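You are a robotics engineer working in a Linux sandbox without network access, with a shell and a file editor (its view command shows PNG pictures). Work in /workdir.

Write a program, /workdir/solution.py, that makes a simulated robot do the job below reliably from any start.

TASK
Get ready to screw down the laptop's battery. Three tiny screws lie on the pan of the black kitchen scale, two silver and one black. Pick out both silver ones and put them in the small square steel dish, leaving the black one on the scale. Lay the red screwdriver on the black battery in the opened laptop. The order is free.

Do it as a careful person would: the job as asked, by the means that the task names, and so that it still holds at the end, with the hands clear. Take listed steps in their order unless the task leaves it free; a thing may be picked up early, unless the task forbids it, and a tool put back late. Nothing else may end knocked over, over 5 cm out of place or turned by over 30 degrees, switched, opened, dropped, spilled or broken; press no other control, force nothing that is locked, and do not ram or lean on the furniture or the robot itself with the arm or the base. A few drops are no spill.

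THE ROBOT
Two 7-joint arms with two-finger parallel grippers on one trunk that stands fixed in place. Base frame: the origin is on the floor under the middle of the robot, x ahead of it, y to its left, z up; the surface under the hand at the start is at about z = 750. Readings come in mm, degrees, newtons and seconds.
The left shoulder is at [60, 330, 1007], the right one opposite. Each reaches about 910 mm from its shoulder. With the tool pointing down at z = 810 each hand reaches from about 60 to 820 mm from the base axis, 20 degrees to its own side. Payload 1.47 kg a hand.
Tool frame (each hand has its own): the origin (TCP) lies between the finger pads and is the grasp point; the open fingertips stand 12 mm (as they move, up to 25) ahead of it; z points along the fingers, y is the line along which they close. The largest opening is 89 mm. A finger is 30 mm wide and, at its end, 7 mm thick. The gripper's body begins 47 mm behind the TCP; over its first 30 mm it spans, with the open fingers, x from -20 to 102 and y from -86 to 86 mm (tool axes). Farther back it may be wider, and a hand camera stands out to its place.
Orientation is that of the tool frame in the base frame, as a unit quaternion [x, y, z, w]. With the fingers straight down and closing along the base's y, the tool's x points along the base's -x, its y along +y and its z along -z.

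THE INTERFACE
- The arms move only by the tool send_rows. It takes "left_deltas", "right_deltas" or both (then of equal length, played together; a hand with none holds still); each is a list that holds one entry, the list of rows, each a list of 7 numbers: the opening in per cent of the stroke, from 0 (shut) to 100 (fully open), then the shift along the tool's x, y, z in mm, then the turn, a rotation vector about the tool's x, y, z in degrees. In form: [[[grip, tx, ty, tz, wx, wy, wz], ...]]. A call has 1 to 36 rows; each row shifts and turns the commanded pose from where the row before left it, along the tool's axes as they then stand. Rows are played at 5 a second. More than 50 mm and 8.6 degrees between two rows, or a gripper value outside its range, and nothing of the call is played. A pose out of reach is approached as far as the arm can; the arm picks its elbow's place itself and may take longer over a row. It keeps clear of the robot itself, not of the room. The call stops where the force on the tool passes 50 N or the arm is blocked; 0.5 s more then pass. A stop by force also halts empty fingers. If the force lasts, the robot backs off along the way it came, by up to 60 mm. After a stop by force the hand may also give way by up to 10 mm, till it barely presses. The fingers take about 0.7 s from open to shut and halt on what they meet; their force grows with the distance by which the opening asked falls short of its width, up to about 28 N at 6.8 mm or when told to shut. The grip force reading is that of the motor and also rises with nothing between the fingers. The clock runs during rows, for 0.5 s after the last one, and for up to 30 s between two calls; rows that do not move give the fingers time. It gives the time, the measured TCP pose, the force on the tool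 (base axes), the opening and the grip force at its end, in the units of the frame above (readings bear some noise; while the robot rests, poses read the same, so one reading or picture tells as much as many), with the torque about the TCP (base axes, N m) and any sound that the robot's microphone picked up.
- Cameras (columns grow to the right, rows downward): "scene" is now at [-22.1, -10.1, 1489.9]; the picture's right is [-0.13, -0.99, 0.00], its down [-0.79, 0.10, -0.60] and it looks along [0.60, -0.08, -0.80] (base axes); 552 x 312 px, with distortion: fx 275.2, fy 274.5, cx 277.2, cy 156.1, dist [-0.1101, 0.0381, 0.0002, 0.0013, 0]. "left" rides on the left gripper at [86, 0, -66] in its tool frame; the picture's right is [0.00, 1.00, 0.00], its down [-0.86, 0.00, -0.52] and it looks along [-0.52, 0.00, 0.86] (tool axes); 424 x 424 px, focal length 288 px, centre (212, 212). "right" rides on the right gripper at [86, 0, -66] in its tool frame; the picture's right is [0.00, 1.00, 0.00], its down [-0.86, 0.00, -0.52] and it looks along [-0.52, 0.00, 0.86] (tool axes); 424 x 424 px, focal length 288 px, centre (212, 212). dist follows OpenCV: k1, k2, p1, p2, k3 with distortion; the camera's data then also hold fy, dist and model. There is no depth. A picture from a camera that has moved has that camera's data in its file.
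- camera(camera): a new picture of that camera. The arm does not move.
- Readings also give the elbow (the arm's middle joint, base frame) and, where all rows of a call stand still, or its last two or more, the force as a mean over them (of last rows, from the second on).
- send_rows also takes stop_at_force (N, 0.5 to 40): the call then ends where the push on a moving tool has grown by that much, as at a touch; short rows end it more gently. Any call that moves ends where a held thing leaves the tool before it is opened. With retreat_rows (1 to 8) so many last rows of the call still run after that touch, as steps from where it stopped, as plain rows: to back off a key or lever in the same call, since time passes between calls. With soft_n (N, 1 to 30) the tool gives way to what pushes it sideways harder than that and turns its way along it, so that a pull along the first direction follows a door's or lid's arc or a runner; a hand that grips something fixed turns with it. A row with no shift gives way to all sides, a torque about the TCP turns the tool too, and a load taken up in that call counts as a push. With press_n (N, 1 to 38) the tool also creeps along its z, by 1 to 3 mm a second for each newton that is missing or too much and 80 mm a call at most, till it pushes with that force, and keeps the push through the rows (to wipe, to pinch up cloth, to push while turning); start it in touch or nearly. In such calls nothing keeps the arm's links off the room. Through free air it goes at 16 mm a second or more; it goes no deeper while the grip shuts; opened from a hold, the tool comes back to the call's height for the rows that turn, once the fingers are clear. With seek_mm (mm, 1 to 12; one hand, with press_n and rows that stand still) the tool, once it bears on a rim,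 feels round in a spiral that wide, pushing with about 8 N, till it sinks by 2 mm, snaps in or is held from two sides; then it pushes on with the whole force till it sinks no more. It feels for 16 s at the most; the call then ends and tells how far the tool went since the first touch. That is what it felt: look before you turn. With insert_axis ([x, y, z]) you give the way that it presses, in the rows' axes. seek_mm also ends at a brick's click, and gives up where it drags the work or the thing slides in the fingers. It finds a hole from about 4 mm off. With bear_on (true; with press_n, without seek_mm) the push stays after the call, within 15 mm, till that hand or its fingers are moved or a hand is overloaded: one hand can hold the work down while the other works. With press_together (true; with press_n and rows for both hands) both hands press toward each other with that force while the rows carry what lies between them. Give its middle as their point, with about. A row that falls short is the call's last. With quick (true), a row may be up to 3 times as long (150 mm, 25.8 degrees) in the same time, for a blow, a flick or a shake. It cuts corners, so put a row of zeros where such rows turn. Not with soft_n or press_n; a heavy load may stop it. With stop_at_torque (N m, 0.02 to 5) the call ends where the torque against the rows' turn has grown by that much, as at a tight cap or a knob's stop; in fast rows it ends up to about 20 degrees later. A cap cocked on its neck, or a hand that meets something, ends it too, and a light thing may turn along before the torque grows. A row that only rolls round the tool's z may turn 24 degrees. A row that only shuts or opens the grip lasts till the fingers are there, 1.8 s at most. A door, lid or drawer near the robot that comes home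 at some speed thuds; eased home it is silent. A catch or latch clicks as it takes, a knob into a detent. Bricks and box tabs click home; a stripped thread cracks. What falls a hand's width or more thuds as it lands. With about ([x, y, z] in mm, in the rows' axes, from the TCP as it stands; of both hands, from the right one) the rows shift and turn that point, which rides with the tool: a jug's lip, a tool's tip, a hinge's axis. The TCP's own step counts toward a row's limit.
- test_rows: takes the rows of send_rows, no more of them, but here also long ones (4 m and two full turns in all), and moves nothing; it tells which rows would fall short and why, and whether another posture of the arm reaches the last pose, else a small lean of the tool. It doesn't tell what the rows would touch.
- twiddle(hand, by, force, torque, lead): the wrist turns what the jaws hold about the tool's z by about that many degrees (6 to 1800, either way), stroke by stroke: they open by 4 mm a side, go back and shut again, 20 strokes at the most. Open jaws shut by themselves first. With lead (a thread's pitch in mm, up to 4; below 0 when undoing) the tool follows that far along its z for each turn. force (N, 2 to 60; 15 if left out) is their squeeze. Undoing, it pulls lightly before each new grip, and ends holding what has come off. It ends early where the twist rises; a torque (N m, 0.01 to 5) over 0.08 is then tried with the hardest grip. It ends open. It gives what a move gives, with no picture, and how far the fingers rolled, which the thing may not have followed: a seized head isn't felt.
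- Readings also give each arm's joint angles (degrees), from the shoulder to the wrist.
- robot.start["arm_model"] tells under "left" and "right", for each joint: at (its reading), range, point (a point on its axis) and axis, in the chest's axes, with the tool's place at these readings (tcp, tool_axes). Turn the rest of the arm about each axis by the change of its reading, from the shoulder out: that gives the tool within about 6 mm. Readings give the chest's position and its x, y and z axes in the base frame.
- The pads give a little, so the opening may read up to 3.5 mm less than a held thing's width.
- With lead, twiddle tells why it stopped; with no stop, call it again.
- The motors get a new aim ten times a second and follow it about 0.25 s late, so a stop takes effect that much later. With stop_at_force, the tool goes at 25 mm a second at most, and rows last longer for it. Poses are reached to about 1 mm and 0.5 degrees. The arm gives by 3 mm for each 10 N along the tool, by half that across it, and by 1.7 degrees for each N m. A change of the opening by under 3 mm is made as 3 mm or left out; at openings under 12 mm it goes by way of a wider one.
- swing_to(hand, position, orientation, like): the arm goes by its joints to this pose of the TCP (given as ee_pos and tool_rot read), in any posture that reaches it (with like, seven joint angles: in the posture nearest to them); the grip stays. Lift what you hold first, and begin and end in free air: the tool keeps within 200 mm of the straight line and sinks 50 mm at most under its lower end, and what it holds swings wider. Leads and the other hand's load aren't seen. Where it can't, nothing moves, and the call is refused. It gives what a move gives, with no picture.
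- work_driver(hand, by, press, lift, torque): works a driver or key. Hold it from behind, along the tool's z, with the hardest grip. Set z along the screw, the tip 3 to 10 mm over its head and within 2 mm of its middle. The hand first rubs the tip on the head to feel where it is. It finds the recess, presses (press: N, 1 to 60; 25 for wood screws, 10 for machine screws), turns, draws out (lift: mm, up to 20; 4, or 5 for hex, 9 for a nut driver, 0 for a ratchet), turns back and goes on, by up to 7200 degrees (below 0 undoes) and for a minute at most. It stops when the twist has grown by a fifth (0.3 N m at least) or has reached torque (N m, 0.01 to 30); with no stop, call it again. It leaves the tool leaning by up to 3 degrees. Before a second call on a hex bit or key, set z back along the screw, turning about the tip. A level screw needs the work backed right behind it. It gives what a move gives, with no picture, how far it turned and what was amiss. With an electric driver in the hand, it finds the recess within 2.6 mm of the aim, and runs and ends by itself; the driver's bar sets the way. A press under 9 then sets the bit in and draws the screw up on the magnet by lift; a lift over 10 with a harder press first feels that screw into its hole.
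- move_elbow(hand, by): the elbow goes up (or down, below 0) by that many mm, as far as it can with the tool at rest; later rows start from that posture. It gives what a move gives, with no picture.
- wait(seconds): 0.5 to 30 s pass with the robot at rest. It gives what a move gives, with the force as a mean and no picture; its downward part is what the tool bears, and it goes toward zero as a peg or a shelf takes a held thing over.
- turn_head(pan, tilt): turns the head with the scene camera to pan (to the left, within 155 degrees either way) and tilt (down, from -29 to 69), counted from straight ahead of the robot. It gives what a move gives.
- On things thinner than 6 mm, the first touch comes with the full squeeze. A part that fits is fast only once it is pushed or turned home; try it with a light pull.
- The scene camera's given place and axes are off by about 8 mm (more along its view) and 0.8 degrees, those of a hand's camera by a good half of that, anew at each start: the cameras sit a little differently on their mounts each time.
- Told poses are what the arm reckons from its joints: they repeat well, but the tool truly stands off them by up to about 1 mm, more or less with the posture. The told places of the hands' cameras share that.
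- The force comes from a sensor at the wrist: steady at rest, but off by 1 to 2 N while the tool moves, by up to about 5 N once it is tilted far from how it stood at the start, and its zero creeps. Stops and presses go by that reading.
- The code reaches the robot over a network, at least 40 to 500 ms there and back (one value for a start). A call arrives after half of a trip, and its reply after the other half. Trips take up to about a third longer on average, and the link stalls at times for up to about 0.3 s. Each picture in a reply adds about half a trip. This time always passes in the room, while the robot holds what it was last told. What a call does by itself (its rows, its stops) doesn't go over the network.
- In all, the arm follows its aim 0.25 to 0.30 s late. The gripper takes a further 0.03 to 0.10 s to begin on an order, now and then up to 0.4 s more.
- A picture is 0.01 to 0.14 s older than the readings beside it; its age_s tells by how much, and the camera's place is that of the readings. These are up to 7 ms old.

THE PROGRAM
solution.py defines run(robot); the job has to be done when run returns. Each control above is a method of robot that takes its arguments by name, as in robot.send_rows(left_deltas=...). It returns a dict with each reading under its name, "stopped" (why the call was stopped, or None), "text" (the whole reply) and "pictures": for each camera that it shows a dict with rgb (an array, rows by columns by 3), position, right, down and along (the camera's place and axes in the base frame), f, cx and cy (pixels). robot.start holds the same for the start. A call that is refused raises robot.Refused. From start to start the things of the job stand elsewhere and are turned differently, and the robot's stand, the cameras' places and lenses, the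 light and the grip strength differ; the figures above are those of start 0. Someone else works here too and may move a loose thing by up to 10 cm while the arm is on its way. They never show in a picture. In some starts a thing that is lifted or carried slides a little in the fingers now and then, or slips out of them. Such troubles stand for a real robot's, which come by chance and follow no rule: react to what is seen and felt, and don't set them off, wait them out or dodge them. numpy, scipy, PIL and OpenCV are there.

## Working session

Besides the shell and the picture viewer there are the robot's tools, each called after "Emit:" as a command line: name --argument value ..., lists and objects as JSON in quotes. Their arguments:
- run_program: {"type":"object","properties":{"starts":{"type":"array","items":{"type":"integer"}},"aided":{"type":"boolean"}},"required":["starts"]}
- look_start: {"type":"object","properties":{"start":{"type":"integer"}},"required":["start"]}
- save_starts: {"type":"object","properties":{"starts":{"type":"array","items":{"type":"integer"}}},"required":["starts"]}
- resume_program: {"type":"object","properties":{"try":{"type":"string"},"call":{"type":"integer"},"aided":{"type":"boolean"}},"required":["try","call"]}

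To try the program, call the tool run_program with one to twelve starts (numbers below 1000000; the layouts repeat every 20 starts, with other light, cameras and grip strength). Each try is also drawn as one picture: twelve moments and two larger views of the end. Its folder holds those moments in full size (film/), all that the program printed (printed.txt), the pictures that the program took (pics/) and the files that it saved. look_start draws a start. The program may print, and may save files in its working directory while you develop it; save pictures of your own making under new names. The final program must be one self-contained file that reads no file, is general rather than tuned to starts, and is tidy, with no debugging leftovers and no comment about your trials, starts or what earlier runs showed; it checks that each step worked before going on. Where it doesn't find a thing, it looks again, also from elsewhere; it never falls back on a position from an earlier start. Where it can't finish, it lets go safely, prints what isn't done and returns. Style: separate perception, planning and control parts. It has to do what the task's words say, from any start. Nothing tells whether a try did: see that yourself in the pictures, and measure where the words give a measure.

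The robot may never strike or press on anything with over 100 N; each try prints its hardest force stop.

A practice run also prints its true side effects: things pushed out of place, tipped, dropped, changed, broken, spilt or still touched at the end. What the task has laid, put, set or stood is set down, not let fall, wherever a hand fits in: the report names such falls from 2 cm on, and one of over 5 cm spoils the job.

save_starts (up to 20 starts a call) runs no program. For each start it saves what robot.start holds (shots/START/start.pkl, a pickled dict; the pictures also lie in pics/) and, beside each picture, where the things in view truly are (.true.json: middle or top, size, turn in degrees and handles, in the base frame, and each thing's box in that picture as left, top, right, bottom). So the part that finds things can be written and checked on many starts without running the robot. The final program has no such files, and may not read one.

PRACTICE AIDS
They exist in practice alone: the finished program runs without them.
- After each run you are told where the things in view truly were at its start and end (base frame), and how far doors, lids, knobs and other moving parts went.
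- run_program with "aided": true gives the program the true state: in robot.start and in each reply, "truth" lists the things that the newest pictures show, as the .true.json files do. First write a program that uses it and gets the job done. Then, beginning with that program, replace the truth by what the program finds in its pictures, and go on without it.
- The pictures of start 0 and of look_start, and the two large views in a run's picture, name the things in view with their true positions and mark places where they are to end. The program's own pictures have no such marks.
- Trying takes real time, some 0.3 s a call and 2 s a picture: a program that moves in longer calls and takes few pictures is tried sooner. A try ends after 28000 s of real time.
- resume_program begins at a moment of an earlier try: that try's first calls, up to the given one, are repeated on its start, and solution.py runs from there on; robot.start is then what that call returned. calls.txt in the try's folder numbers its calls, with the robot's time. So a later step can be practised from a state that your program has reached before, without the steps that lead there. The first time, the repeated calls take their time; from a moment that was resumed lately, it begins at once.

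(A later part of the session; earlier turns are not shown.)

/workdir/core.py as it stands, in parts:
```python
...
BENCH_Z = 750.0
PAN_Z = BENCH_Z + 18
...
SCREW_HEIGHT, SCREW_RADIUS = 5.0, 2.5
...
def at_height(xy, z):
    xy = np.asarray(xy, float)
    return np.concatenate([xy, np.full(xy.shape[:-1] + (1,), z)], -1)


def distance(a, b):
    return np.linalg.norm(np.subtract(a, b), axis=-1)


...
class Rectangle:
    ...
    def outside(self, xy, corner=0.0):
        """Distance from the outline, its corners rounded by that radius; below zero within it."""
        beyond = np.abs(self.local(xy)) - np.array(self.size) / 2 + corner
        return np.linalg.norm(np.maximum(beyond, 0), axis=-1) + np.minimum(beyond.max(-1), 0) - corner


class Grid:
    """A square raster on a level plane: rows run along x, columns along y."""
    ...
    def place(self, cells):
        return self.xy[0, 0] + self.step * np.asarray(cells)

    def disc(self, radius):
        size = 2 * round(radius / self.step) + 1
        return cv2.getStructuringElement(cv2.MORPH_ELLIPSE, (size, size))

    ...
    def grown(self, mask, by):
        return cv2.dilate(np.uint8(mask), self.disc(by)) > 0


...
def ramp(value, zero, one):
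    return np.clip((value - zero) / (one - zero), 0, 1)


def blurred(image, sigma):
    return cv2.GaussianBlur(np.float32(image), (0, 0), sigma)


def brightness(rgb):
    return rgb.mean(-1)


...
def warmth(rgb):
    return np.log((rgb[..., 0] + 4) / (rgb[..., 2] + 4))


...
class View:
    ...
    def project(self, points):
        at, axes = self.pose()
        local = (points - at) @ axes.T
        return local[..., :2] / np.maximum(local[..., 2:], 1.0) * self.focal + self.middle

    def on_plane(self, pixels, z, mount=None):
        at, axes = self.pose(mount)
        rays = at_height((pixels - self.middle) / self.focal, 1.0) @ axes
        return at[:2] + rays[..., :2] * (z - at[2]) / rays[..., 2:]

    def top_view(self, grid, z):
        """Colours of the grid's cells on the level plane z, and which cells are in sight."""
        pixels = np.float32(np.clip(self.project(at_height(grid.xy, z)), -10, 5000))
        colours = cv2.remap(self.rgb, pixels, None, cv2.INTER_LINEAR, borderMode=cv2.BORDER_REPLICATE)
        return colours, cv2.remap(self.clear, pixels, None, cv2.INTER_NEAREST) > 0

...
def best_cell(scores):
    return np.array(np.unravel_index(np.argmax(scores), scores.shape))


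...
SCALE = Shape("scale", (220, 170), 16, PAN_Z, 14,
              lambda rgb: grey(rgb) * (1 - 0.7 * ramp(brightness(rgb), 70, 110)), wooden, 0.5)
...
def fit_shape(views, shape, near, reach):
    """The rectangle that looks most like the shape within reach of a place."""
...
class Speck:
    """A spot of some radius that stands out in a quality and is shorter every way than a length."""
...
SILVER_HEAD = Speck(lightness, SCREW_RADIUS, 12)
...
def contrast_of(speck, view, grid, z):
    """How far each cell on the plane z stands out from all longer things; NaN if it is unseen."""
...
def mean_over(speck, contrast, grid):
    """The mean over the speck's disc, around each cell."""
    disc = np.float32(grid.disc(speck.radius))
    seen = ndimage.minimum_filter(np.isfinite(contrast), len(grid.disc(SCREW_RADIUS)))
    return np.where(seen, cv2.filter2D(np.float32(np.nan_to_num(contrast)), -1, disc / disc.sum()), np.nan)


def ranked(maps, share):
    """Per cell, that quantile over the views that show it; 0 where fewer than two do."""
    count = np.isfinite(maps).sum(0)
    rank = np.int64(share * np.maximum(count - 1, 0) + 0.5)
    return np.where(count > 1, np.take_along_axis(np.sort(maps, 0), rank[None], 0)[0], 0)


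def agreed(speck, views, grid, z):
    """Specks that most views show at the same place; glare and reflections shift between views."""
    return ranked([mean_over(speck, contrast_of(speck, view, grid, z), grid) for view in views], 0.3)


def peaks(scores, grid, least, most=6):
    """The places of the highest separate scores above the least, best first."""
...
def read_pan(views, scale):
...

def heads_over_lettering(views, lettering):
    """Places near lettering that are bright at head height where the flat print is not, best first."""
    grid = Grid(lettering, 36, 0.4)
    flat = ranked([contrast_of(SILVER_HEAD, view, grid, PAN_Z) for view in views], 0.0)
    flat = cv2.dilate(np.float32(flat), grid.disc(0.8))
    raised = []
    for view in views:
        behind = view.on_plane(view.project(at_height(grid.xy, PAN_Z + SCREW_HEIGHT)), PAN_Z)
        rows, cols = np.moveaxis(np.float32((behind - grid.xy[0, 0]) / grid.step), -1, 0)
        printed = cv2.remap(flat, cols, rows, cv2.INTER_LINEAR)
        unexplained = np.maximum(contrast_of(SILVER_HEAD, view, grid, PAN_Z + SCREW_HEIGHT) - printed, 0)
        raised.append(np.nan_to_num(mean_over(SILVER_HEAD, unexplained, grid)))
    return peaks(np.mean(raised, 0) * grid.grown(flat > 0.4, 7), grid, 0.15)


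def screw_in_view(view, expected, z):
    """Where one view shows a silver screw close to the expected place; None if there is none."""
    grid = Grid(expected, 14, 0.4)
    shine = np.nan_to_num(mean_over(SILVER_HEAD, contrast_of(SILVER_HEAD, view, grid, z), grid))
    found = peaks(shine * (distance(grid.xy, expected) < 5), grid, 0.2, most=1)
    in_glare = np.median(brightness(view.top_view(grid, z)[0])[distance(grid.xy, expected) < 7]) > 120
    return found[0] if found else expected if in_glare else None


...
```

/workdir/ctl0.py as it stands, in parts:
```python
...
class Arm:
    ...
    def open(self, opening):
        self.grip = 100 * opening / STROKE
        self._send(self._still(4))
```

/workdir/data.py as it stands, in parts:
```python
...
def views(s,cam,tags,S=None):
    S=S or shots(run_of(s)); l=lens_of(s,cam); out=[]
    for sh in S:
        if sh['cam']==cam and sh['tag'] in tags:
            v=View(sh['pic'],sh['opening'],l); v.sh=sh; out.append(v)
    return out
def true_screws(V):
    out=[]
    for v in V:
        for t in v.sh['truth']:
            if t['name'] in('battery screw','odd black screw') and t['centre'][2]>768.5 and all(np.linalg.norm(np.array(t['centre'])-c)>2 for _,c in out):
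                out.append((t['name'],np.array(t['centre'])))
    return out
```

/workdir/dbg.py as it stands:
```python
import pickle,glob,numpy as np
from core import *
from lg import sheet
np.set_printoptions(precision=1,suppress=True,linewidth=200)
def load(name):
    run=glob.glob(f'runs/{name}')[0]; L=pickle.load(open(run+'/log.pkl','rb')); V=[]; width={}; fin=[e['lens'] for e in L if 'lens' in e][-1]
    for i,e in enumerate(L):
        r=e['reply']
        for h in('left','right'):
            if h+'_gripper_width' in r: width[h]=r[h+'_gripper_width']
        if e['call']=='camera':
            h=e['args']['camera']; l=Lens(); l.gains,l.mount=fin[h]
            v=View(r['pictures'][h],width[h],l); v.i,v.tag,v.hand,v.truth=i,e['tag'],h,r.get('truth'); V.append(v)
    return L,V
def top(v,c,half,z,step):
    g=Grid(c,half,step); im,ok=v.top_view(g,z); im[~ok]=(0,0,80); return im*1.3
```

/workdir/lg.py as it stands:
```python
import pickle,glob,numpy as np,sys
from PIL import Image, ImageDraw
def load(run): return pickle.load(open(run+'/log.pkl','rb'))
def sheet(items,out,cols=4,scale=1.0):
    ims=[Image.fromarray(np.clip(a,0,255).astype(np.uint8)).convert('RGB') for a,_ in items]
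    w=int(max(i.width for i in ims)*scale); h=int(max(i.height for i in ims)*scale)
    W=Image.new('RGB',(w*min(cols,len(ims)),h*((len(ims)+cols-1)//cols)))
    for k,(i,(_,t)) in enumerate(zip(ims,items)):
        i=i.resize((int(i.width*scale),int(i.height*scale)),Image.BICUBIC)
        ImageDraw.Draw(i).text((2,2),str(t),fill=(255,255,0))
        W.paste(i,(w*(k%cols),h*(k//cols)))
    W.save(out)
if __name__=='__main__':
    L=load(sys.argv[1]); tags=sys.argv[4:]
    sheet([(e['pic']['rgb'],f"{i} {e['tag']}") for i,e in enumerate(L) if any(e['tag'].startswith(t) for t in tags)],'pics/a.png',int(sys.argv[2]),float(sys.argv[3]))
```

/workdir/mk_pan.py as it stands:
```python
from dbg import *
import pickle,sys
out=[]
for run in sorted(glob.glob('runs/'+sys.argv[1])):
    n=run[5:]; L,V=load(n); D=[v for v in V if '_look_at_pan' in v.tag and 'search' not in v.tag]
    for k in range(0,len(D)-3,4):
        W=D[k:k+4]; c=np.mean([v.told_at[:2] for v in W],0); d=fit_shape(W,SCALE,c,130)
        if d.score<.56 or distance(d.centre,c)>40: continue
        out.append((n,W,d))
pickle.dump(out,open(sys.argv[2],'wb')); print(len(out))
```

View /workdir/pics/a.png

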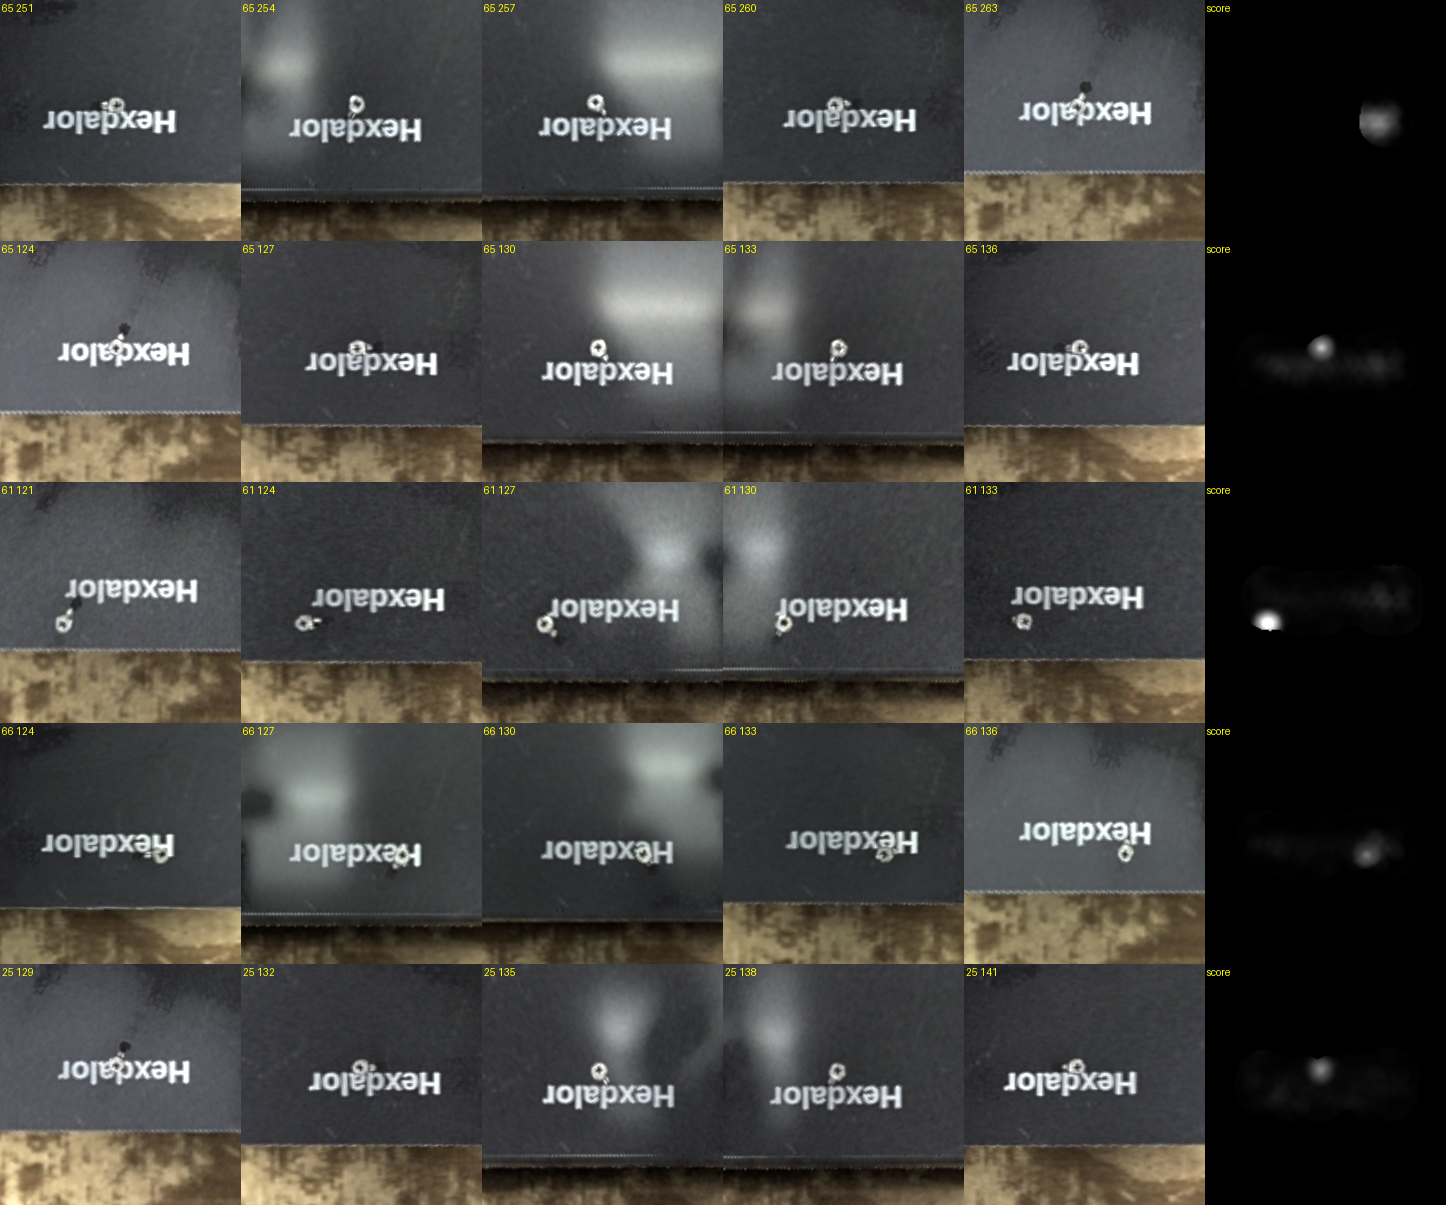

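```bash
cd /workdir && cat > mk_let.py <<'E'
from dbg import *
import data,sys,pickle,os
if not os.path.exists('truth.pkl'):
    TR={}
    for s in range(20):
        V=data.views(s,'right',['ring']); TR[s]=data.true_screws(V)
    pickle.dump(TR,open('truth.pkl','wb'))
TR=pickle.load(open('truth.pkl','rb')); out=[]
for run in sum((sorted(glob.glob('runs/'+a)) for a in sys.argv[2:]),[]):
    n=run[5:]; s=int(n.split('start')[1])%20; L,V=load(n); D=[v for v in V if v.tag.startswith('look<look_from<_choose_screw')]
    for k in range(0,min(len(D),10)-4,5):
        W=D[k:k+5]
        P=[v for v in V if '_look_at_pan' in v.tag and v.i<W[0].i][-4:]; sc=fit_shape(P,SCALE,np.mean([v.told_at[:2] for v in P],0),60); pan=read_pan(P,sc)
        c=pan.lettering[0]; T=[p[:2] for m,p in TR[s] if distance(p[:2],c)<28]
        if n.startswith('010') and k>0 and s==5: continue
        if s not in (1,5,6,11): T=[]
        out.append((n,W,c,T)); print(n,c,T)
pickle.dump(out,open(sys.argv[1],'wb'))
E
python mk_let.py let1.pkl '00[789]_*' '010_*'; python -c "
import pickle,numpy as np
for s,T in pickle.load(open('truth.pkl','rb')).items():
    b=[p for m,p in T if 'odd' in m][0][:2]+(22,0); print(s,[(p[:2]-b).tolist() for m,p in T if 'odd' not in m])"
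```

```text
007_start25 [521.1 -48.5] [array([515., -51.])]
008_start41 [568.7   1.4] [array([568.,  27.]), array([577., -19.])]
008_start41 [568.8  -0.6] [array([568.,  27.]), array([577., -19.])]
008_start46 [570.5  50.5] [array([573.,  63.])]
008_start48 [519.4   1.4] []
008_start51 [570.   50.2] [array([563.,  38.])]
009_start61 [570.7  -1.8] [array([577., -19.])]
009_start65 [519. -51.] [array([515., -51.])]
009_start66 [569.7  51.2] [array([573.,  63.])]
010_start61 [570.5   1.3] [array([568.,  27.]), array([577., -19.])]
010_start61 [570.6  -1.3] [array([577., -19.])]
010_start62 [619.9   1.3] []
010_start62 [619.9   1.2] []
010_start63 [519.2  50.7] []
010_start63 [519.1  50.8] []
010_start65 [519.5 -50.5] [array([515., -51.])]
010_start67 [519.6   0.3] []
010_start67 [519.5   0.5] []
010_start68 [520.3   1.3] []
010_start68 [520.6   1.1] []
010_start69 [619.5  50.7] []
010_start69 [619.5  50.6] []
0 [[86.0, -28.0], [45.0, -33.0]]
1 [[88.0, 27.0], [97.0, -19.0]]
2 [[45.0, 56.0], [-53.0, -2.0]]
3 [[92.0, -54.0], [73.0, 52.0]]
4 [[52.0, 38.0], [-13.0, -48.0]]
5 [[42.0, -6.0], [85.0, -1.0]]
6 [[-44.0, 27.0], [93.0, 13.0]]
7 [[64.0, -34.0], [56.0, 75.0]]
8 [[0.0, -4.0], [-50.0, -70.0]]
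9 [[50.0, 7.0], [-11.0, 51.0]]
10 [[28.0, 52.0], [38.0, 11.0]]
11 [[83.0, -12.0], [15.0, -66.0]]
12 [[-49.0, -48.0], [-28.0, 36.0]]
13 [[-8.0, -38.0], [56.0, -5.0]]
14 [[-18.0, -77.0], [-40.0, 5.0]]
15 [[-51.0, -53.0], [94.0, 60.0]]
16 [[53.0, -1.0], [72.0, -74.0]]
17 [[37.0, 81.0], [-21.0, 35.0]]
18 [[37.0, 72.0], [60.0, -81.0]]
19 [[76.0, -58.0], [0.0, -56.0]]
```

```bash
cd /workdir && cat > t7.py <<'E'
from dbg import *
import pickle,sys,warnings
warnings.simplefilter('ignore')
D=sum((pickle.load(open(f,'rb')) for f in glob.glob('let*.pkl')),[])
H=PAN_Z+SCREW_HEIGHT
def norm(c,near): return np.clip(c/max(np.nanpercentile(c[near],97),0.2),0,1)
def behind(view,grid,flat):
    b=view.on_plane(view.project(at_height(grid.xy,H)),PAN_Z)
    rows,cols=np.moveaxis(np.float32((b-grid.xy[0,0])/grid.step),-1,0)
    return cv2.remap(np.float32(flat),cols,rows,cv2.INTER_LINEAR)
def m_min(W,g,share,r=2.2):
    return mean_over(Speck(0,r,0),ranked([contrast_of(SILVER_HEAD,v,g,H) for v in W],share),g)
def m_res(W,g,share,dil,post):
    flat=cv2.dilate(np.float32(ranked([contrast_of(SILVER_HEAD,v,g,PAN_Z) for v in W],share)),g.disc(dil))
    R=[np.nan_to_num(mean_over(SILVER_HEAD,np.maximum(contrast_of(SILVER_HEAD,v,g,H)-behind(v,g,flat),0),g)) for v in W]
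    return np.mean(R,0) if post is None else ranked(R,post)
def m_open(W,g,r,share):
    C=[np.float32(np.nan_to_num(contrast_of(SILVER_HEAD,v,g,H))) for v in W]
    C=[cv2.morphologyEx(c,cv2.MORPH_OPEN,g.disc(r)) for c in C]
    return ranked(C,share)
def m_excl(W,g,dil,th):
    # mean of the contrast at head height over those views and cells with no print behind them
    flat=np.float32(ranked([contrast_of(SILVER_HEAD,v,g,PAN_Z) for v in W],0.3)); flat=g.grown(flat>th,dil)
    num=den=0
    for v in W:
        c=contrast_of(SILVER_HEAD,v,g,H); w=np.isfinite(c)*(1-behind(v,g,flat))
        num=num+np.nan_to_num(c)*w; den=den+w
    return mean_over(SILVER_HEAD,num,g)/(mean_over(SILVER_HEAD,den,g)+0.5)
M={'min':lambda W,g:m_min(W,g,0),'q25':lambda W,g:m_min(W,g,.3),
 'res0':lambda W,g:m_res(W,g,0,.8,None),'res25':lambda W,g:m_res(W,g,.3,.8,None),'res25_.4':lambda W,g:m_res(W,g,.3,.4,None),'res50':lambda W,g:m_res(W,g,.5,.8,None),'res50_.4':lambda W,g:m_res(W,g,.5,.4,None),
 'excl':lambda W,g:m_excl(W,g,.8,.25),'excl.4':lambda W,g:m_excl(W,g,.4,.25),'excl.15':lambda W,g:m_excl(W,g,.4,.15)}
for name,f in M.items():
    if len(sys.argv)>1 and name not in sys.argv[1:]: continue
    T=[];F=[];E=[]
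    for n,W,c,tr in D:
        g=Grid(c,36,.4); s=np.nan_to_num(f(W,g))*(np.abs(g.xy[...,0]-c[0])<13)*(np.abs(g.xy[...,1]-c[1])<32); far=np.ones(s.shape,bool)
        for t in tr:
            d=distance(g.xy,t); far&=d>7
            if abs(t[1]-c[1])<24: T.append(s[d<4].max()); E.append(distance(g.place(best_cell(s*(d<7))),t))
        F.append((s*far).max())
    print(name,'true',np.int64(np.sort(T)[:7]*100),'false',np.int64(np.sort(F)[::-1][:7]*100),'err',np.sort(E)[::-1][:3])
E
python t7.py
```

```text
min true [ 3  8 12 14 15 20 21] false [2 2 2 2 2 1 1] err [2.8 1.2 1.2]
q25 true [14 20 24 25 28 38 42] false [13  9  8  8  8  8  7] err [2.8 1.4 1.2]
res0 true [16 19 21 32 34 52 57] false [21 10  9  9  8  7  7] err [2.1 1.6 1.2]
res25 true [13 14 19 30 33 50 55] false [14  5  5  4  3  3  3] err [2.1 1.7 1.2]
res25_.4 true [17 18 21 32 33 52 57] false [19 10  9  9  8  8  7] err [2.1 1.7 1.2]
res50 true [11 12 17 28 30 47 52] false [9 3 2 2 2 2 2] err [2.1 1.7 1.2]
res50_.4 true [14 15 19 30 31 50 55] false [14  7  6  5  4  4  4] err [2.1 1.7 1.5]
excl true [22 23 25 33 35 51 52] false [17 10  9  8  8  8  6] err [2.4 1.6 1.2]
excl.4 true [23 24 25 33 34 51 53] false [23 12 11 10 10 10  9] err [2.3 1.6 1.2]
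excl.15 true [22 23 25 35 35 51 52] false [20  8  8  8  7  7  6] err [2.3 1.6 1.2]
```

```bash
cd /workdir && cat > t8.py <<'E'
import sys; sys.argv=['','none']
from t7 import *
items=[]
for n,W,c,tr in D:
    if n in('010_start65','008_start46','009_start66','007_start25'):
        g=Grid(c,28,.25)
        for v in W: items.append((np.dstack([np.nan_to_num(contrast_of(SILVER_HEAD,v,g,PAN_Z))*250]*3)[50:-50],n[-2:]+' '+str(np.round(v.told_at[2],1))))
        items.append((np.dstack([np.nan_to_num(m_min(W,g,0,.3))*400]*3)[50:-50],'min'))
        for v in W: items.append((top(v,c,28,H,.25)[50:-50],n[-2:]))
        items.append((np.dstack([np.nan_to_num(m_min(W,g,0.3,.3))*400]*3)[50:-50],'q25'))
sheet(items,'pics/a.png',6,1.2)
E
python t8.py
```

```text
(no output)
```

View /workdir/pics/a.png

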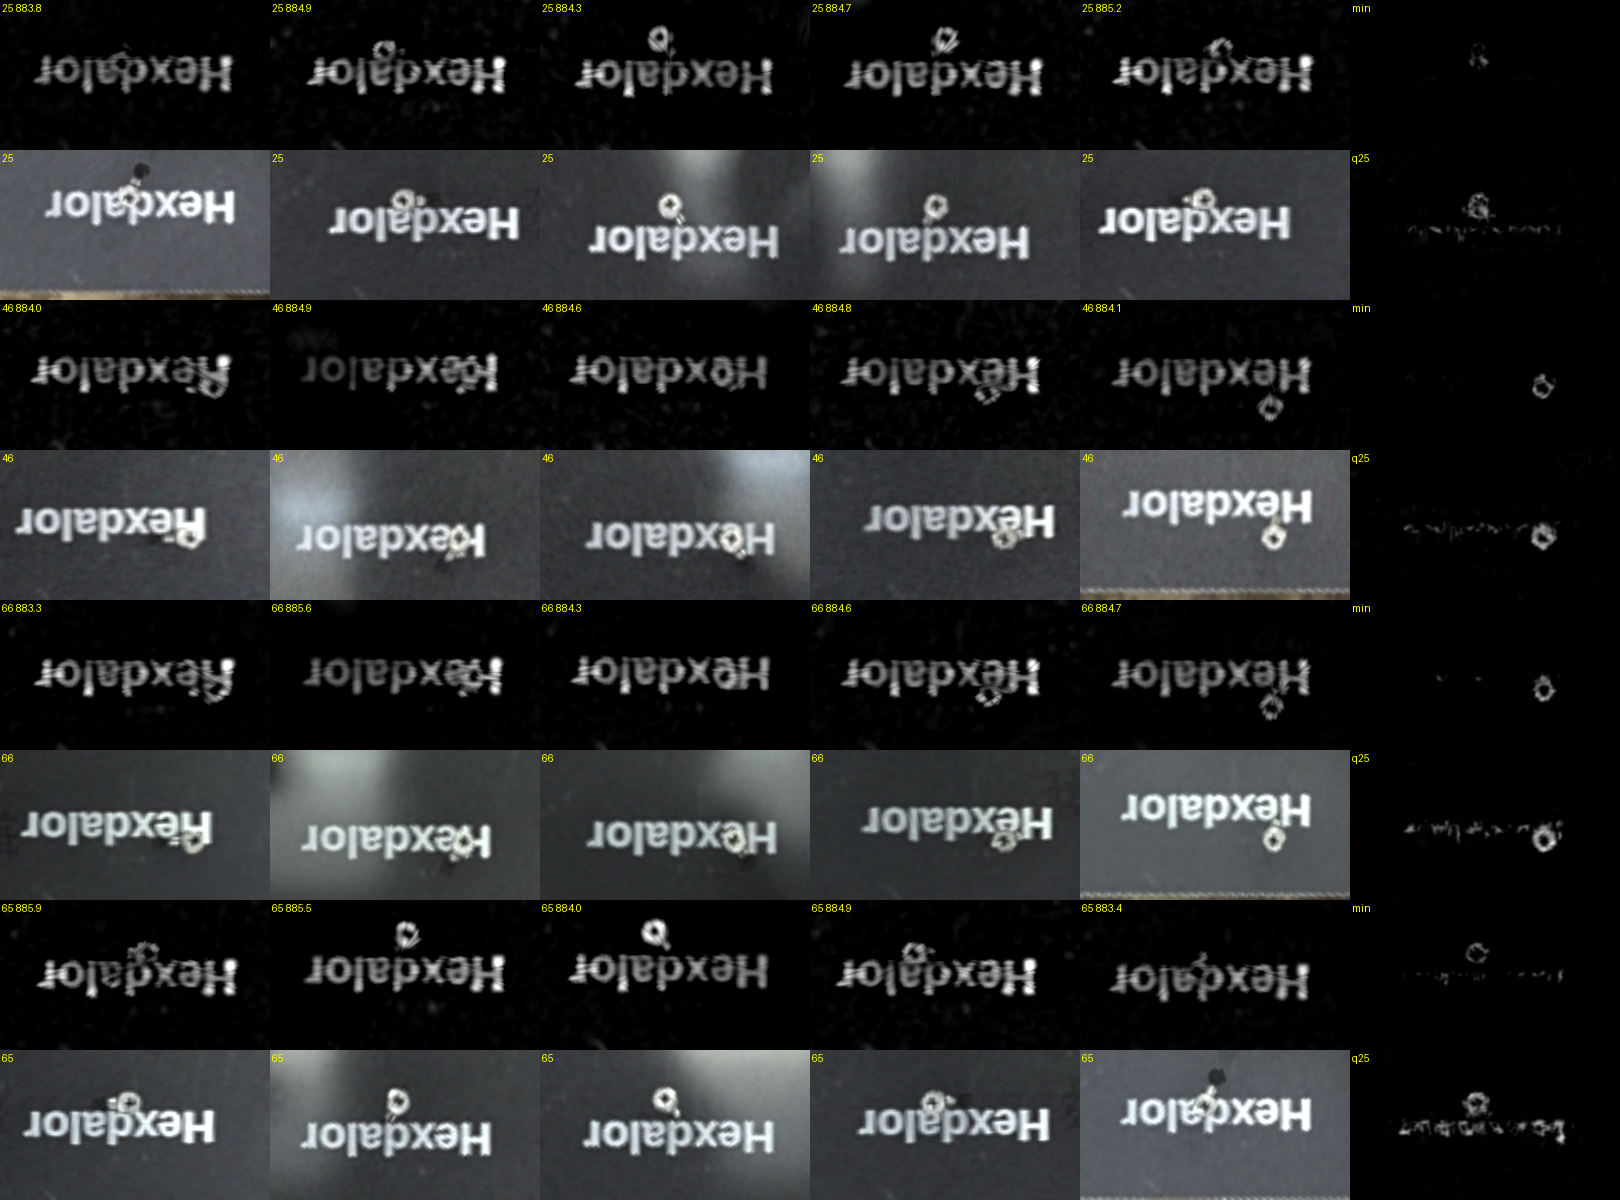

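```bash
cd /workdir && cat > t9.py <<'E'
import sys; A=sys.argv[1:]; sys.argv=['','none']
from t7 import *
def hat(v,g,z,r=4.5):
    rgb,seen=v.top_view(g,z); im=blurred(brightness(rgb),1.0)
    bg=cv2.morphologyEx(im,cv2.MORPH_OPEN,g.disc(r)); top=np.percentile(im[distance(g.xy,g.xy.mean((0,1)))<20],98)
    return np.where(seen,np.clip((im-bg)/np.maximum(top-bg,30),0,1),np.nan)
FZ={}
def focus(W,g):
    k=id(W)
    if k not in FZ:
        zs=PAN_Z+np.arange(-3,3.1,.5); near=distance(g.xy,g.xy.mean((0,1)))<25
        FZ[k]=zs[np.argmax([ranked([hat(v,g,z) for v in W],0)[near].sum() for z in zs])]
    return FZ[k]
def f_min(W,g,dz,share,foc=True):
    z=focus(W,g) if foc else PAN_Z
    return mean_over(SILVER_HEAD,ranked([hat(v,g,z+dz) for v in W],share),g)
def f_warm(W,g,dz):
    z=focus(W,g); R=[]
    for v in W:
        rgb,seen=v.top_view(g,z+dz); h=np.nan_to_num(hat(v,g,z+dz)); w=warmth(blurred(rgb,1.0))
        near=(distance(g.xy,g.xy.mean((0,1)))<20)&(h>.6)
        R.append(mean_over(SILVER_HEAD,(w-np.median(w[near]))*h,g))
    return ranked(R,.5)
M={'min4.5':lambda W,g:f_min(W,g,4.5,0),'min5':lambda W,g:f_min(W,g,5,0),'q25':lambda W,g:f_min(W,g,5,.3),'nofoc':lambda W,g:f_min(W,g,5,0,False),'warm':lambda W,g:f_warm(W,g,5)}
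for name,f in M.items():
    T=[];F=[];E=[]
    for n,W,c,tr in D:
        g=Grid(c,36,.4); s=np.nan_to_num(f(W,g))*(np.abs(g.xy[...,0]-c[0])<13)*(np.abs(g.xy[...,1]-c[1])<32); far=np.ones(s.shape,bool)
        for t in tr:
            d=distance(g.xy,t); far&=d>7
            if abs(t[1]-c[1])<24: T.append(s[d<4].max()); E.append(distance(g.place(best_cell(s*(d<7))),t))
        F.append((s*far).max())
    print(name,'true',np.int64(np.sort(T)[:7]*1000),'false',np.int64(np.sort(F)[::-1][:7]*1000),'err',np.sort(E)[::-1][:3])
print(np.array(list(FZ.values()))-PAN_Z)
E
python t9.py
```

```text
min4.5 true [359 391 427 469 482 494 514] false [125 121 114 111 108 108 108] err [1.5 1.2 1.2]
min5 true [256 275 362 371 385 391 433] false [66 65 64 60 60 58 58] err [2.1 1.4 1.2]
q25 true [419 432 457 499 514 525 528] false [472 447 442 411 406 401 392] err [2.3 1.6 1.4]
nofoc true [342 346 359 391 427 469 494] false [190 186 169 157 125 114 108] err [2.4 1.2 1.2]
warm true [33 33 34 34 34 37 37] false [8 6 6 5 4 4 4] err [1.4 1.2 1.1]
[-0.5  0.5  0.5  0.   1.   0.5  0.5  0.5  0.5  0.5  0.5  0.5  0.5  0.5  0.5  1.5  0.5  0.5  1.   1.   0.5  0.5]
```

```bash
cd /workdir && cat > t10.py <<'E'
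from dbg import *
import sys
items=[]
for n,c in (('010_start68',(384,-87)),('010_start69',(532,-358)),('010_start63',(422,-159)),('010_start67',(415,-149))):
    L,V=load(n); D=[v for v in V if '_dropped_screws' in v.tag][:4]
    for v in D: items.append((top(v,c,50,BENCH_Z+2.5,0.3),f'{n[-2:]} {v.i}'))
L,V=load('010_start62'); D=[v for v in V if '_look_at_pan' in v.tag][-4:]
for v in D: items.append((top(v,(467,4),50,PAN_Z+2.5,0.3),f'62 {v.i}'))
sheet(items,'pics/a.png',4,1.0)
E
python t10.py
```

```text
(no output)
```

View /workdir/pics/a.png

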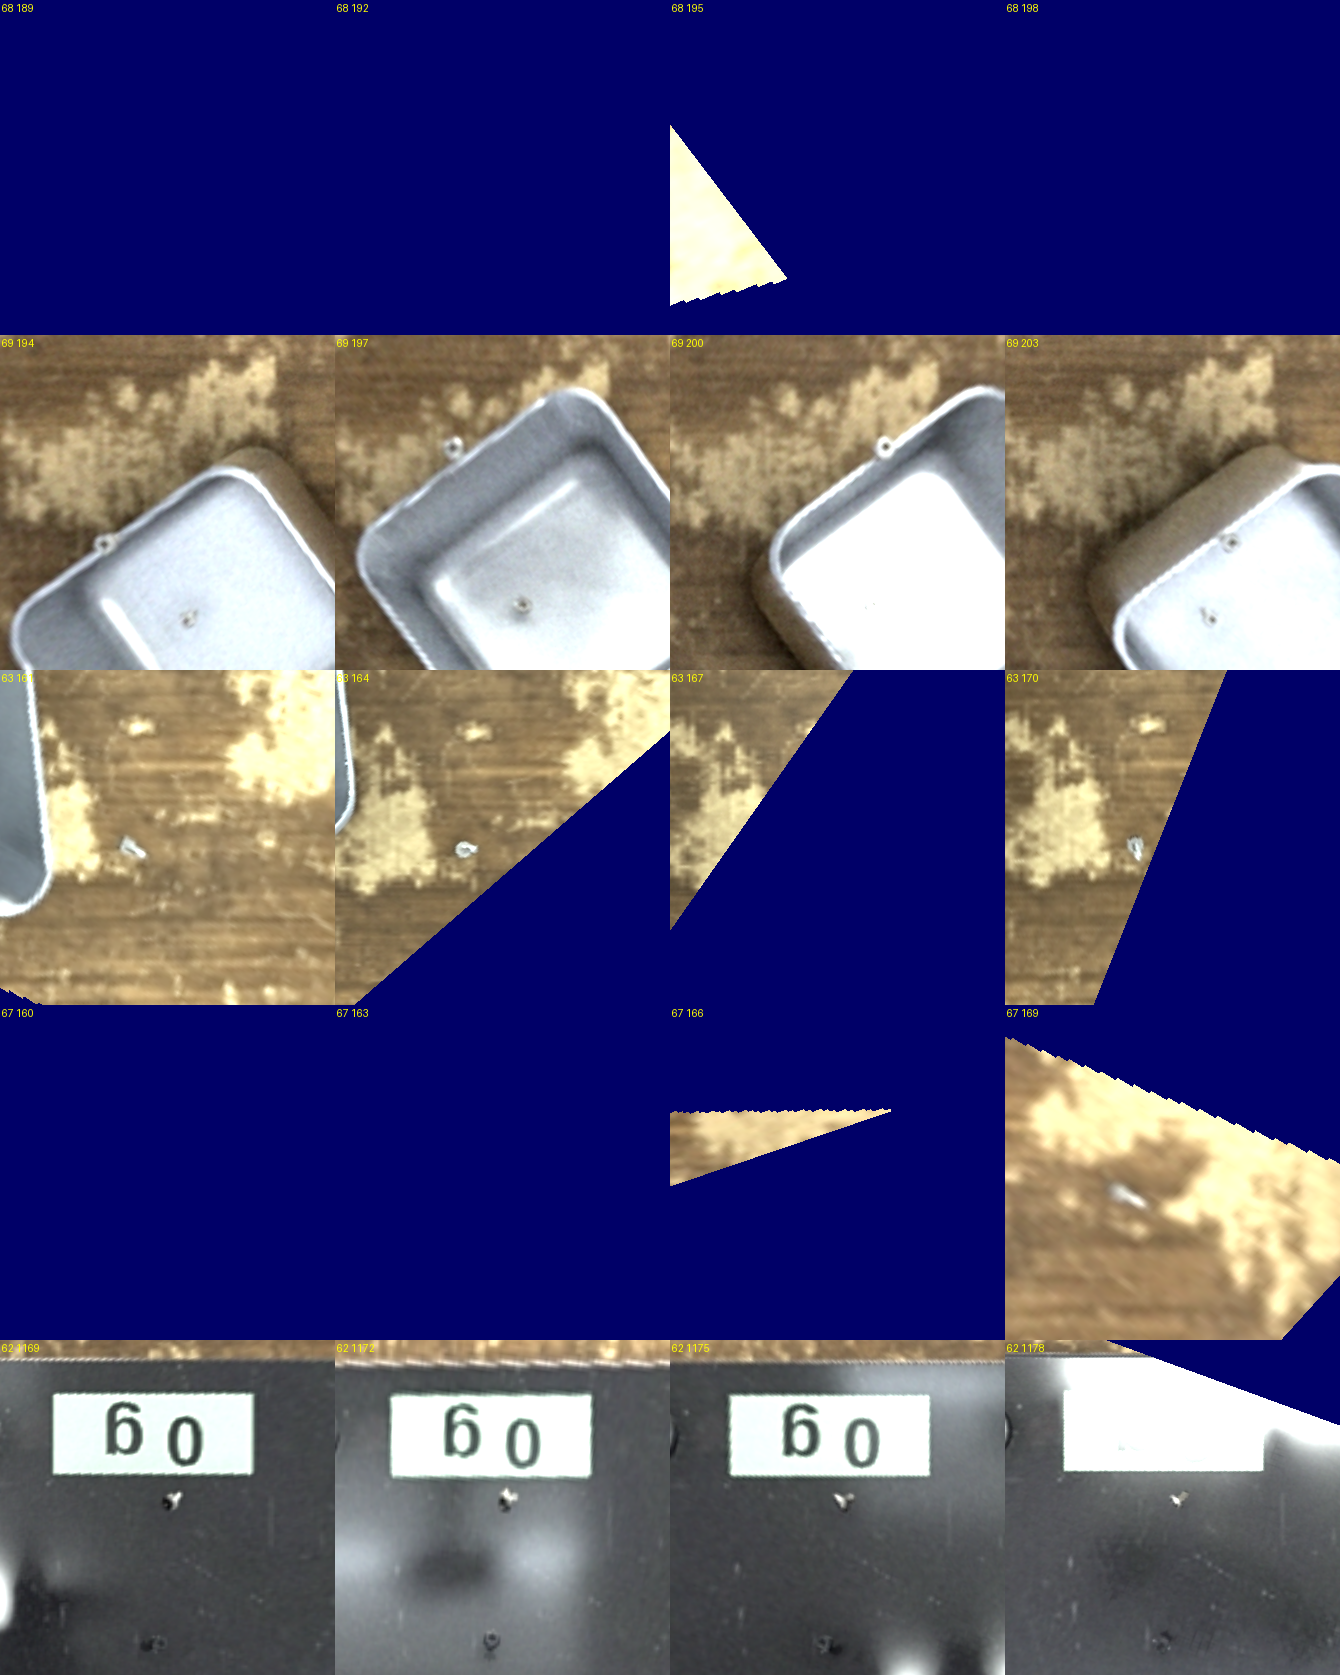

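```bash
cd /workdir && python mk_pan.py '009_*' pan9.pkl && cat > t11.py <<'E'
from dbg import *
import pickle,sys
TR=pickle.load(open('truth.pkl','rb'))
D=sum((pickle.load(open(f,'rb')) for f in sorted(glob.glob('pan*.pkl'))),[])
def cream(v,g,z,scale):
    rgb,seen=v.top_view(g,z); rgb=blurred(rgb,0.4/g.step); B=brightness(rgb)
    pan=seen&(scale.outside(g.xy)<-10); m=np.median(rgb[pan],0)
    return rgb,seen,m
def det(W,g,scale,mode,share):
    R=[]
    for v in W:
        rgb,seen,m=cream(v,g,PAN_Z+4,scale)
        if mode=='abs': q=np.maximum(rgb[...,0]-rgb[...,2],0)/100
        elif mode=='rel': q=np.maximum(rgb[...,0]-rgb[...,2]*m[0]/m[2],0)/100
        elif mode=='relg': q=np.maximum(np.minimum(rgb[...,0]-rgb[...,2]*m[0]/m[2],3*(rgb[...,0]-rgb[...,1]*m[0]/m[1])),0)/100
        q=np.float32(q); q=q-cv2.morphologyEx(q,cv2.MORPH_OPEN,g.disc(5))
        R.append(mean_over(SILVER_HEAD,np.where(seen,q,np.nan),g))
    return ranked(R,share)
for mode,share in (('abs',.3),('rel',.3),('rel',0),('relg',.3)):
    T=[];F=[];prev=None
    for n,W,sc in D:
        k=0 if n!=prev else k+1; prev=n
        if k not in(0,2): continue
        g=Grid(sc.centre,125,.5); s=det(W,g,sc,mode,share)*(sc.outside(g.xy,16)<-6); far=np.ones(s.shape,bool)
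        for m,p in TR[int(n.split('start')[1])%20]:
            if 'odd' in m: continue
            d=distance(g.xy,p[:2]); far&=d>7
            if k==0: T.append(s[d<4].max())
        F.append(((s*far).max(),n[-2:],np.int64(g.place(best_cell(s*far))-sc.centre).tolist()))
    print(mode,share,'true',np.int64(np.sort(T)[:9]*1000),'false',[(int(a*1000),b,c) for a,b,c in sorted(F)[::-1][:6]])
E
python t11.py
```

```text
30
abs 0.3 true [0 0 0 0 0 0 0 0 0] false [(25, '69', [-101, -76]), (24, '46', [-103, 72]), (24, '44', [-103, 72]), (21, '44', [-100, -76]), (20, '40', [-85, -34]), (19, '51', [-103, 72])]
rel 0.3 true [15 28 37 39 43 44 47 47 49] false [(141, '68', [-83, -54]), (133, '68', [-81, -55]), (78, '61', [-82, -54]), (72, '61', [-81, -55]), (71, '62', [-82, -55]), (64, '62', [-83, -55])]
rel 0 true [11 11 19 23 27 28 30 32 35] false [(122, '68', [-82, -54]), (117, '68', [-81, -55]), (62, '62', [-81, -55]), (62, '62', [-82, -55]), (57, '61', [-81, -54]), (53, '65', [-81, -55])]
relg 0.3 true [ 9 10 11 12 14 14 15 15 15] false [(112, '68', [-82, -54]), (105, '68', [-81, -54]), (49, '41', [-92, -49]), (49, '41', [-93, -52]), (45, '49', [-83, -35]), (37, '25', [-83, -35])]
```

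```bash
cd /workdir && python - <<'E'
s=open('core.py').read()
def rep(a,b):
    global s
    assert s.count(a)==1,(s.count(a),a)
    s=s.replace(a,b)
a=s.index("def heads_over_lettering"); b=s.index("def screw_in_view")
s=s[:a]+'''def strokes(view, grid, z):
    """Bright strokes on the plane z, from 0 to 1, and by how much each is warmer than the rest."""
    rgb, seen = view.top_view(grid, z)
    rgb, middle = blurred(rgb, 1.0), distance(grid.xy, grid.xy.mean((0, 1))) < 20
    ground = cv2.morphologyEx(brightness(rgb), cv2.MORPH_OPEN, grid.disc(4.5))
    span = np.maximum(np.percentile(brightness(rgb)[middle], 98) - ground, 30)
    bright = np.where(seen, ramp(brightness(rgb) - ground, 0, span), np.nan)
    usual = np.median(warmth(rgb)[middle & (brightness(rgb) >= np.percentile(brightness(rgb)[middle], 92))])
    return bright, bright * (warmth(rgb) - usual)


def heads_over_lettering(views, lettering):
    """Screws amid print: above the print's plane all views show them alike, and they look warmer."""
    grid = Grid(lettering, 36, 0.4)

    def bright_in_all(z):
        return ranked([strokes(view, grid, z)[0] for view in views], 0.0)

    near = distance(grid.xy, lettering) < 25
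    print_z = max(PAN_Z + np.arange(-3, 3.1, 0.5), key=lambda z: bright_in_all(z)[near].sum())
    z = print_z + SCREW_HEIGHT
    raised = mean_over(SILVER_HEAD, bright_in_all(z), grid)
    warm = ranked([mean_over(SILVER_HEAD, strokes(view, grid, z)[1], grid) for view in views], 0.5)
    return peaks((raised / 0.14 + warm / 0.016) / 2 * grid.grown(near & (bright_in_all(print_z) > 0.4), 9), grid, 1.0)


def screws_new_on_pan(views, earlier_views, scale):
    """Bright specks that earlier views of the pan did not show, such as a screw that fell on it."""
    grid = Grid(scale.centre, np.hypot(*scale.size) / 2, 0.5)
    now, earlier = (agreed(SILVER_HEAD, each, grid, PAN_Z + SCREW_RADIUS) for each in (views, earlier_views))
    gain = now - cv2.dilate(np.float32(earlier), grid.disc(2))
    return peaks(gain * (scale.outside(grid.xy, SCALE.corner) < -2), grid, 0.15)


'''+s[b:]
open('core.py','w').write(s)
E
cat > t12.py <<'E'
from dbg import *
import core,pickle,time
pk=core.peaks; LOG=[]
def spy(scores,grid,least,most=6):
    P=pk(scores,grid,0.0,3); LOG.append([(np.round(p).astype(int).tolist(),round(float(scores[tuple(np.round((p-grid.xy[0,0])/grid.step).astype(int))]),2)) for p in P]); return pk(scores,grid,least,most)
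core.peaks=spy
if __name__=='__main__':
  for n,W,c,tr in sum((pickle.load(open(f,'rb')) for f in glob.glob('let*.pkl')),[]):
    t=time.time(); heads_over_lettering(W,c); print(n,[t.tolist() for t in tr],LOG[-1][:2],round(time.time()-t,1))
  for n in ('010_start62','010_start61','010_start65','010_start70','010_start63'):
    L,V=load(n); P=[v for v in V if '_look_at_pan' in v.tag]; sc=fit_shape(P[:4],SCALE,np.mean([v.told_at[:2] for v in P[:4]],0),60)
    for k in range(4,min(len(P),24),4):
        screws_new_on_pan(P[k:k+4],P[:4],sc); print(n,k,LOG[-1])
E
python t12.py
```

```text
007_start25 [[515.0, -51.0]] [([517, -50], 2.54), ([520, -56], 0.09)] 0.7
008_start41 [[568.0, 27.0], [577.0, -19.0]] [([567, 26], 2.86), ([576, -19], 2.82)] 0.8
008_start41 [[568.0, 27.0], [577.0, -19.0]] [([576, -19], 2.42), ([568, -7], 0.23)] 0.7
008_start46 [[573.0, 63.0]] [([573, 63], 2.95), ([571, 51], 0.1)] 0.7
008_start48 [] [([520, 14], 0.38), ([521, 2], 0.3)] 0.7
008_start51 [[563.0, 38.0]] [([563, 39], 1.92), ([571, 50], 0.12)] 0.7
009_start61 [[577.0, -19.0]] [([577, -19], 1.93), ([568, 13], 0.15)] 0.6
009_start65 [[515.0, -51.0]] [([515, -52], 2.78), ([521, -35], 0.14)] 0.7
009_start66 [[573.0, 63.0]] [([573, 63], 2.69), ([571, 70], 0.05)] 0.7
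010_start61 [[568.0, 27.0], [577.0, -19.0]] [([568, 27], 3.16), ([577, -19], 2.52)] 0.8
010_start61 [[577.0, -19.0]] [([577, -19], 2.27), ([568, 16], 0.28)] 0.8
010_start62 [] [([621, 2], 0.14), ([619, 18], 0.12)] 0.8
010_start62 [] [([620, 18], 0.15), ([620, 2], 0.14)] 0.8
010_start63 [] [([520, 63], 0.14), ([519, 49], 0.13)] 0.8
010_start63 [] [([518, 42], 0.15), ([519, 50], 0.13)] 0.8
010_start65 [[515.0, -51.0]] [([515, -52], 2.44), ([521, -37], 0.12)] 0.8
010_start67 [] [([521, 15], 0.21), ([520, 1], 0.1)] 0.8
010_start67 [] [([520, 15], 0.18), ([519, 1], 0.15)] 0.8
010_start68 [] [([522, 15], 0.1), ([521, 2], 0.03)] 0.8
010_start68 [] [([520, 17], 0.07), ([520, 1], 0.02)] 0.8
010_start69 [] [([620, 59], 0.3), ([620, 52], 0.2)] 0.7
010_start69 [] [([620, 63], 0.26), ([621, 56], 0.24)] 0.8
010_start62 4 [([465, 4], 0.32), ([619, 7], 0.03), ([621, -8], 0.03)]
010_start62 8 [([465, 5], 0.29), ([448, 11], 0.07), ([619, 13], 0.04)]
010_start62 12 [([464, 6], 0.28), ([423, 6], 0.03), ([425, -72], 0.03)]
010_start62 16 [([464, 6], 0.26), ([450, 11], 0.05), ([619, 5], 0.04)]
010_start62 20 [([464, 6], 0.28), ([449, 11], 0.07), ([493, -56], 0.02)]
010_start61 4 [([558, 20], 0.29), ([396, -9], 0.03), ([373, 21], 0.03)]
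010_start61 8 [([556, 21], 0.74), ([396, -9], 0.1), ([373, 3], 0.03)]
010_start61 12 [([396, -9], 0.09), ([578, -20], 0.04), ([448, -29], 0.03)]
010_start61 16 [([371, 33], 0.03), ([508, 1], 0.03), ([373, 23], 0.03)]
010_start65 4 [([469, -75], 0.58), ([322, -28], 0.03), ([323, -40], 0.02)]
010_start65 8 [([346, -60], 0.07), ([322, -40], 0.07), ([322, -100], 0.02)]
010_start65 12 [([509, -40], 0.1), ([322, -91], 0.06), ([346, -60], 0.05)]
010_start65 16 [([510, -40], 0.15), ([346, -60], 0.08), ([519, -51], 0.04)]
010_start65 20 [([510, -46], 0.15), ([346, -60], 0.07), ([322, -40], 0.05)]
010_start70 4 [([554, 39], 0.79), ([569, 12], 0.06), ([447, -9], 0.05)]
010_start70 8 [([554, 39], 0.8), ([501, -68], 0.03), ([500, -28], 0.02)]
010_start70 12 [([619, -14], 0.03), ([480, -75], 0.02), ([502, -68], 0.02)]
010_start63 4 [([503, 102], 0.04), ([322, 67], 0.03), ([527, 132], 0.02)]
010_start63 8 [([508, -33], 0.03), ([346, 41], 0.03), ([338, 1], 0.02)]
010_start63 12 [([322, 53], 0.03), ([322, 68], 0.02), ([345, 41], 0.02)]
010_start63 16 [([321, 61], 0.04), ([321, 37], 0.03), ([518, 33], 0.02)]
010_start63 20 [([518, 35], 0.04), ([322, 68], 0.03), ([527, 132], 0.02)]
```

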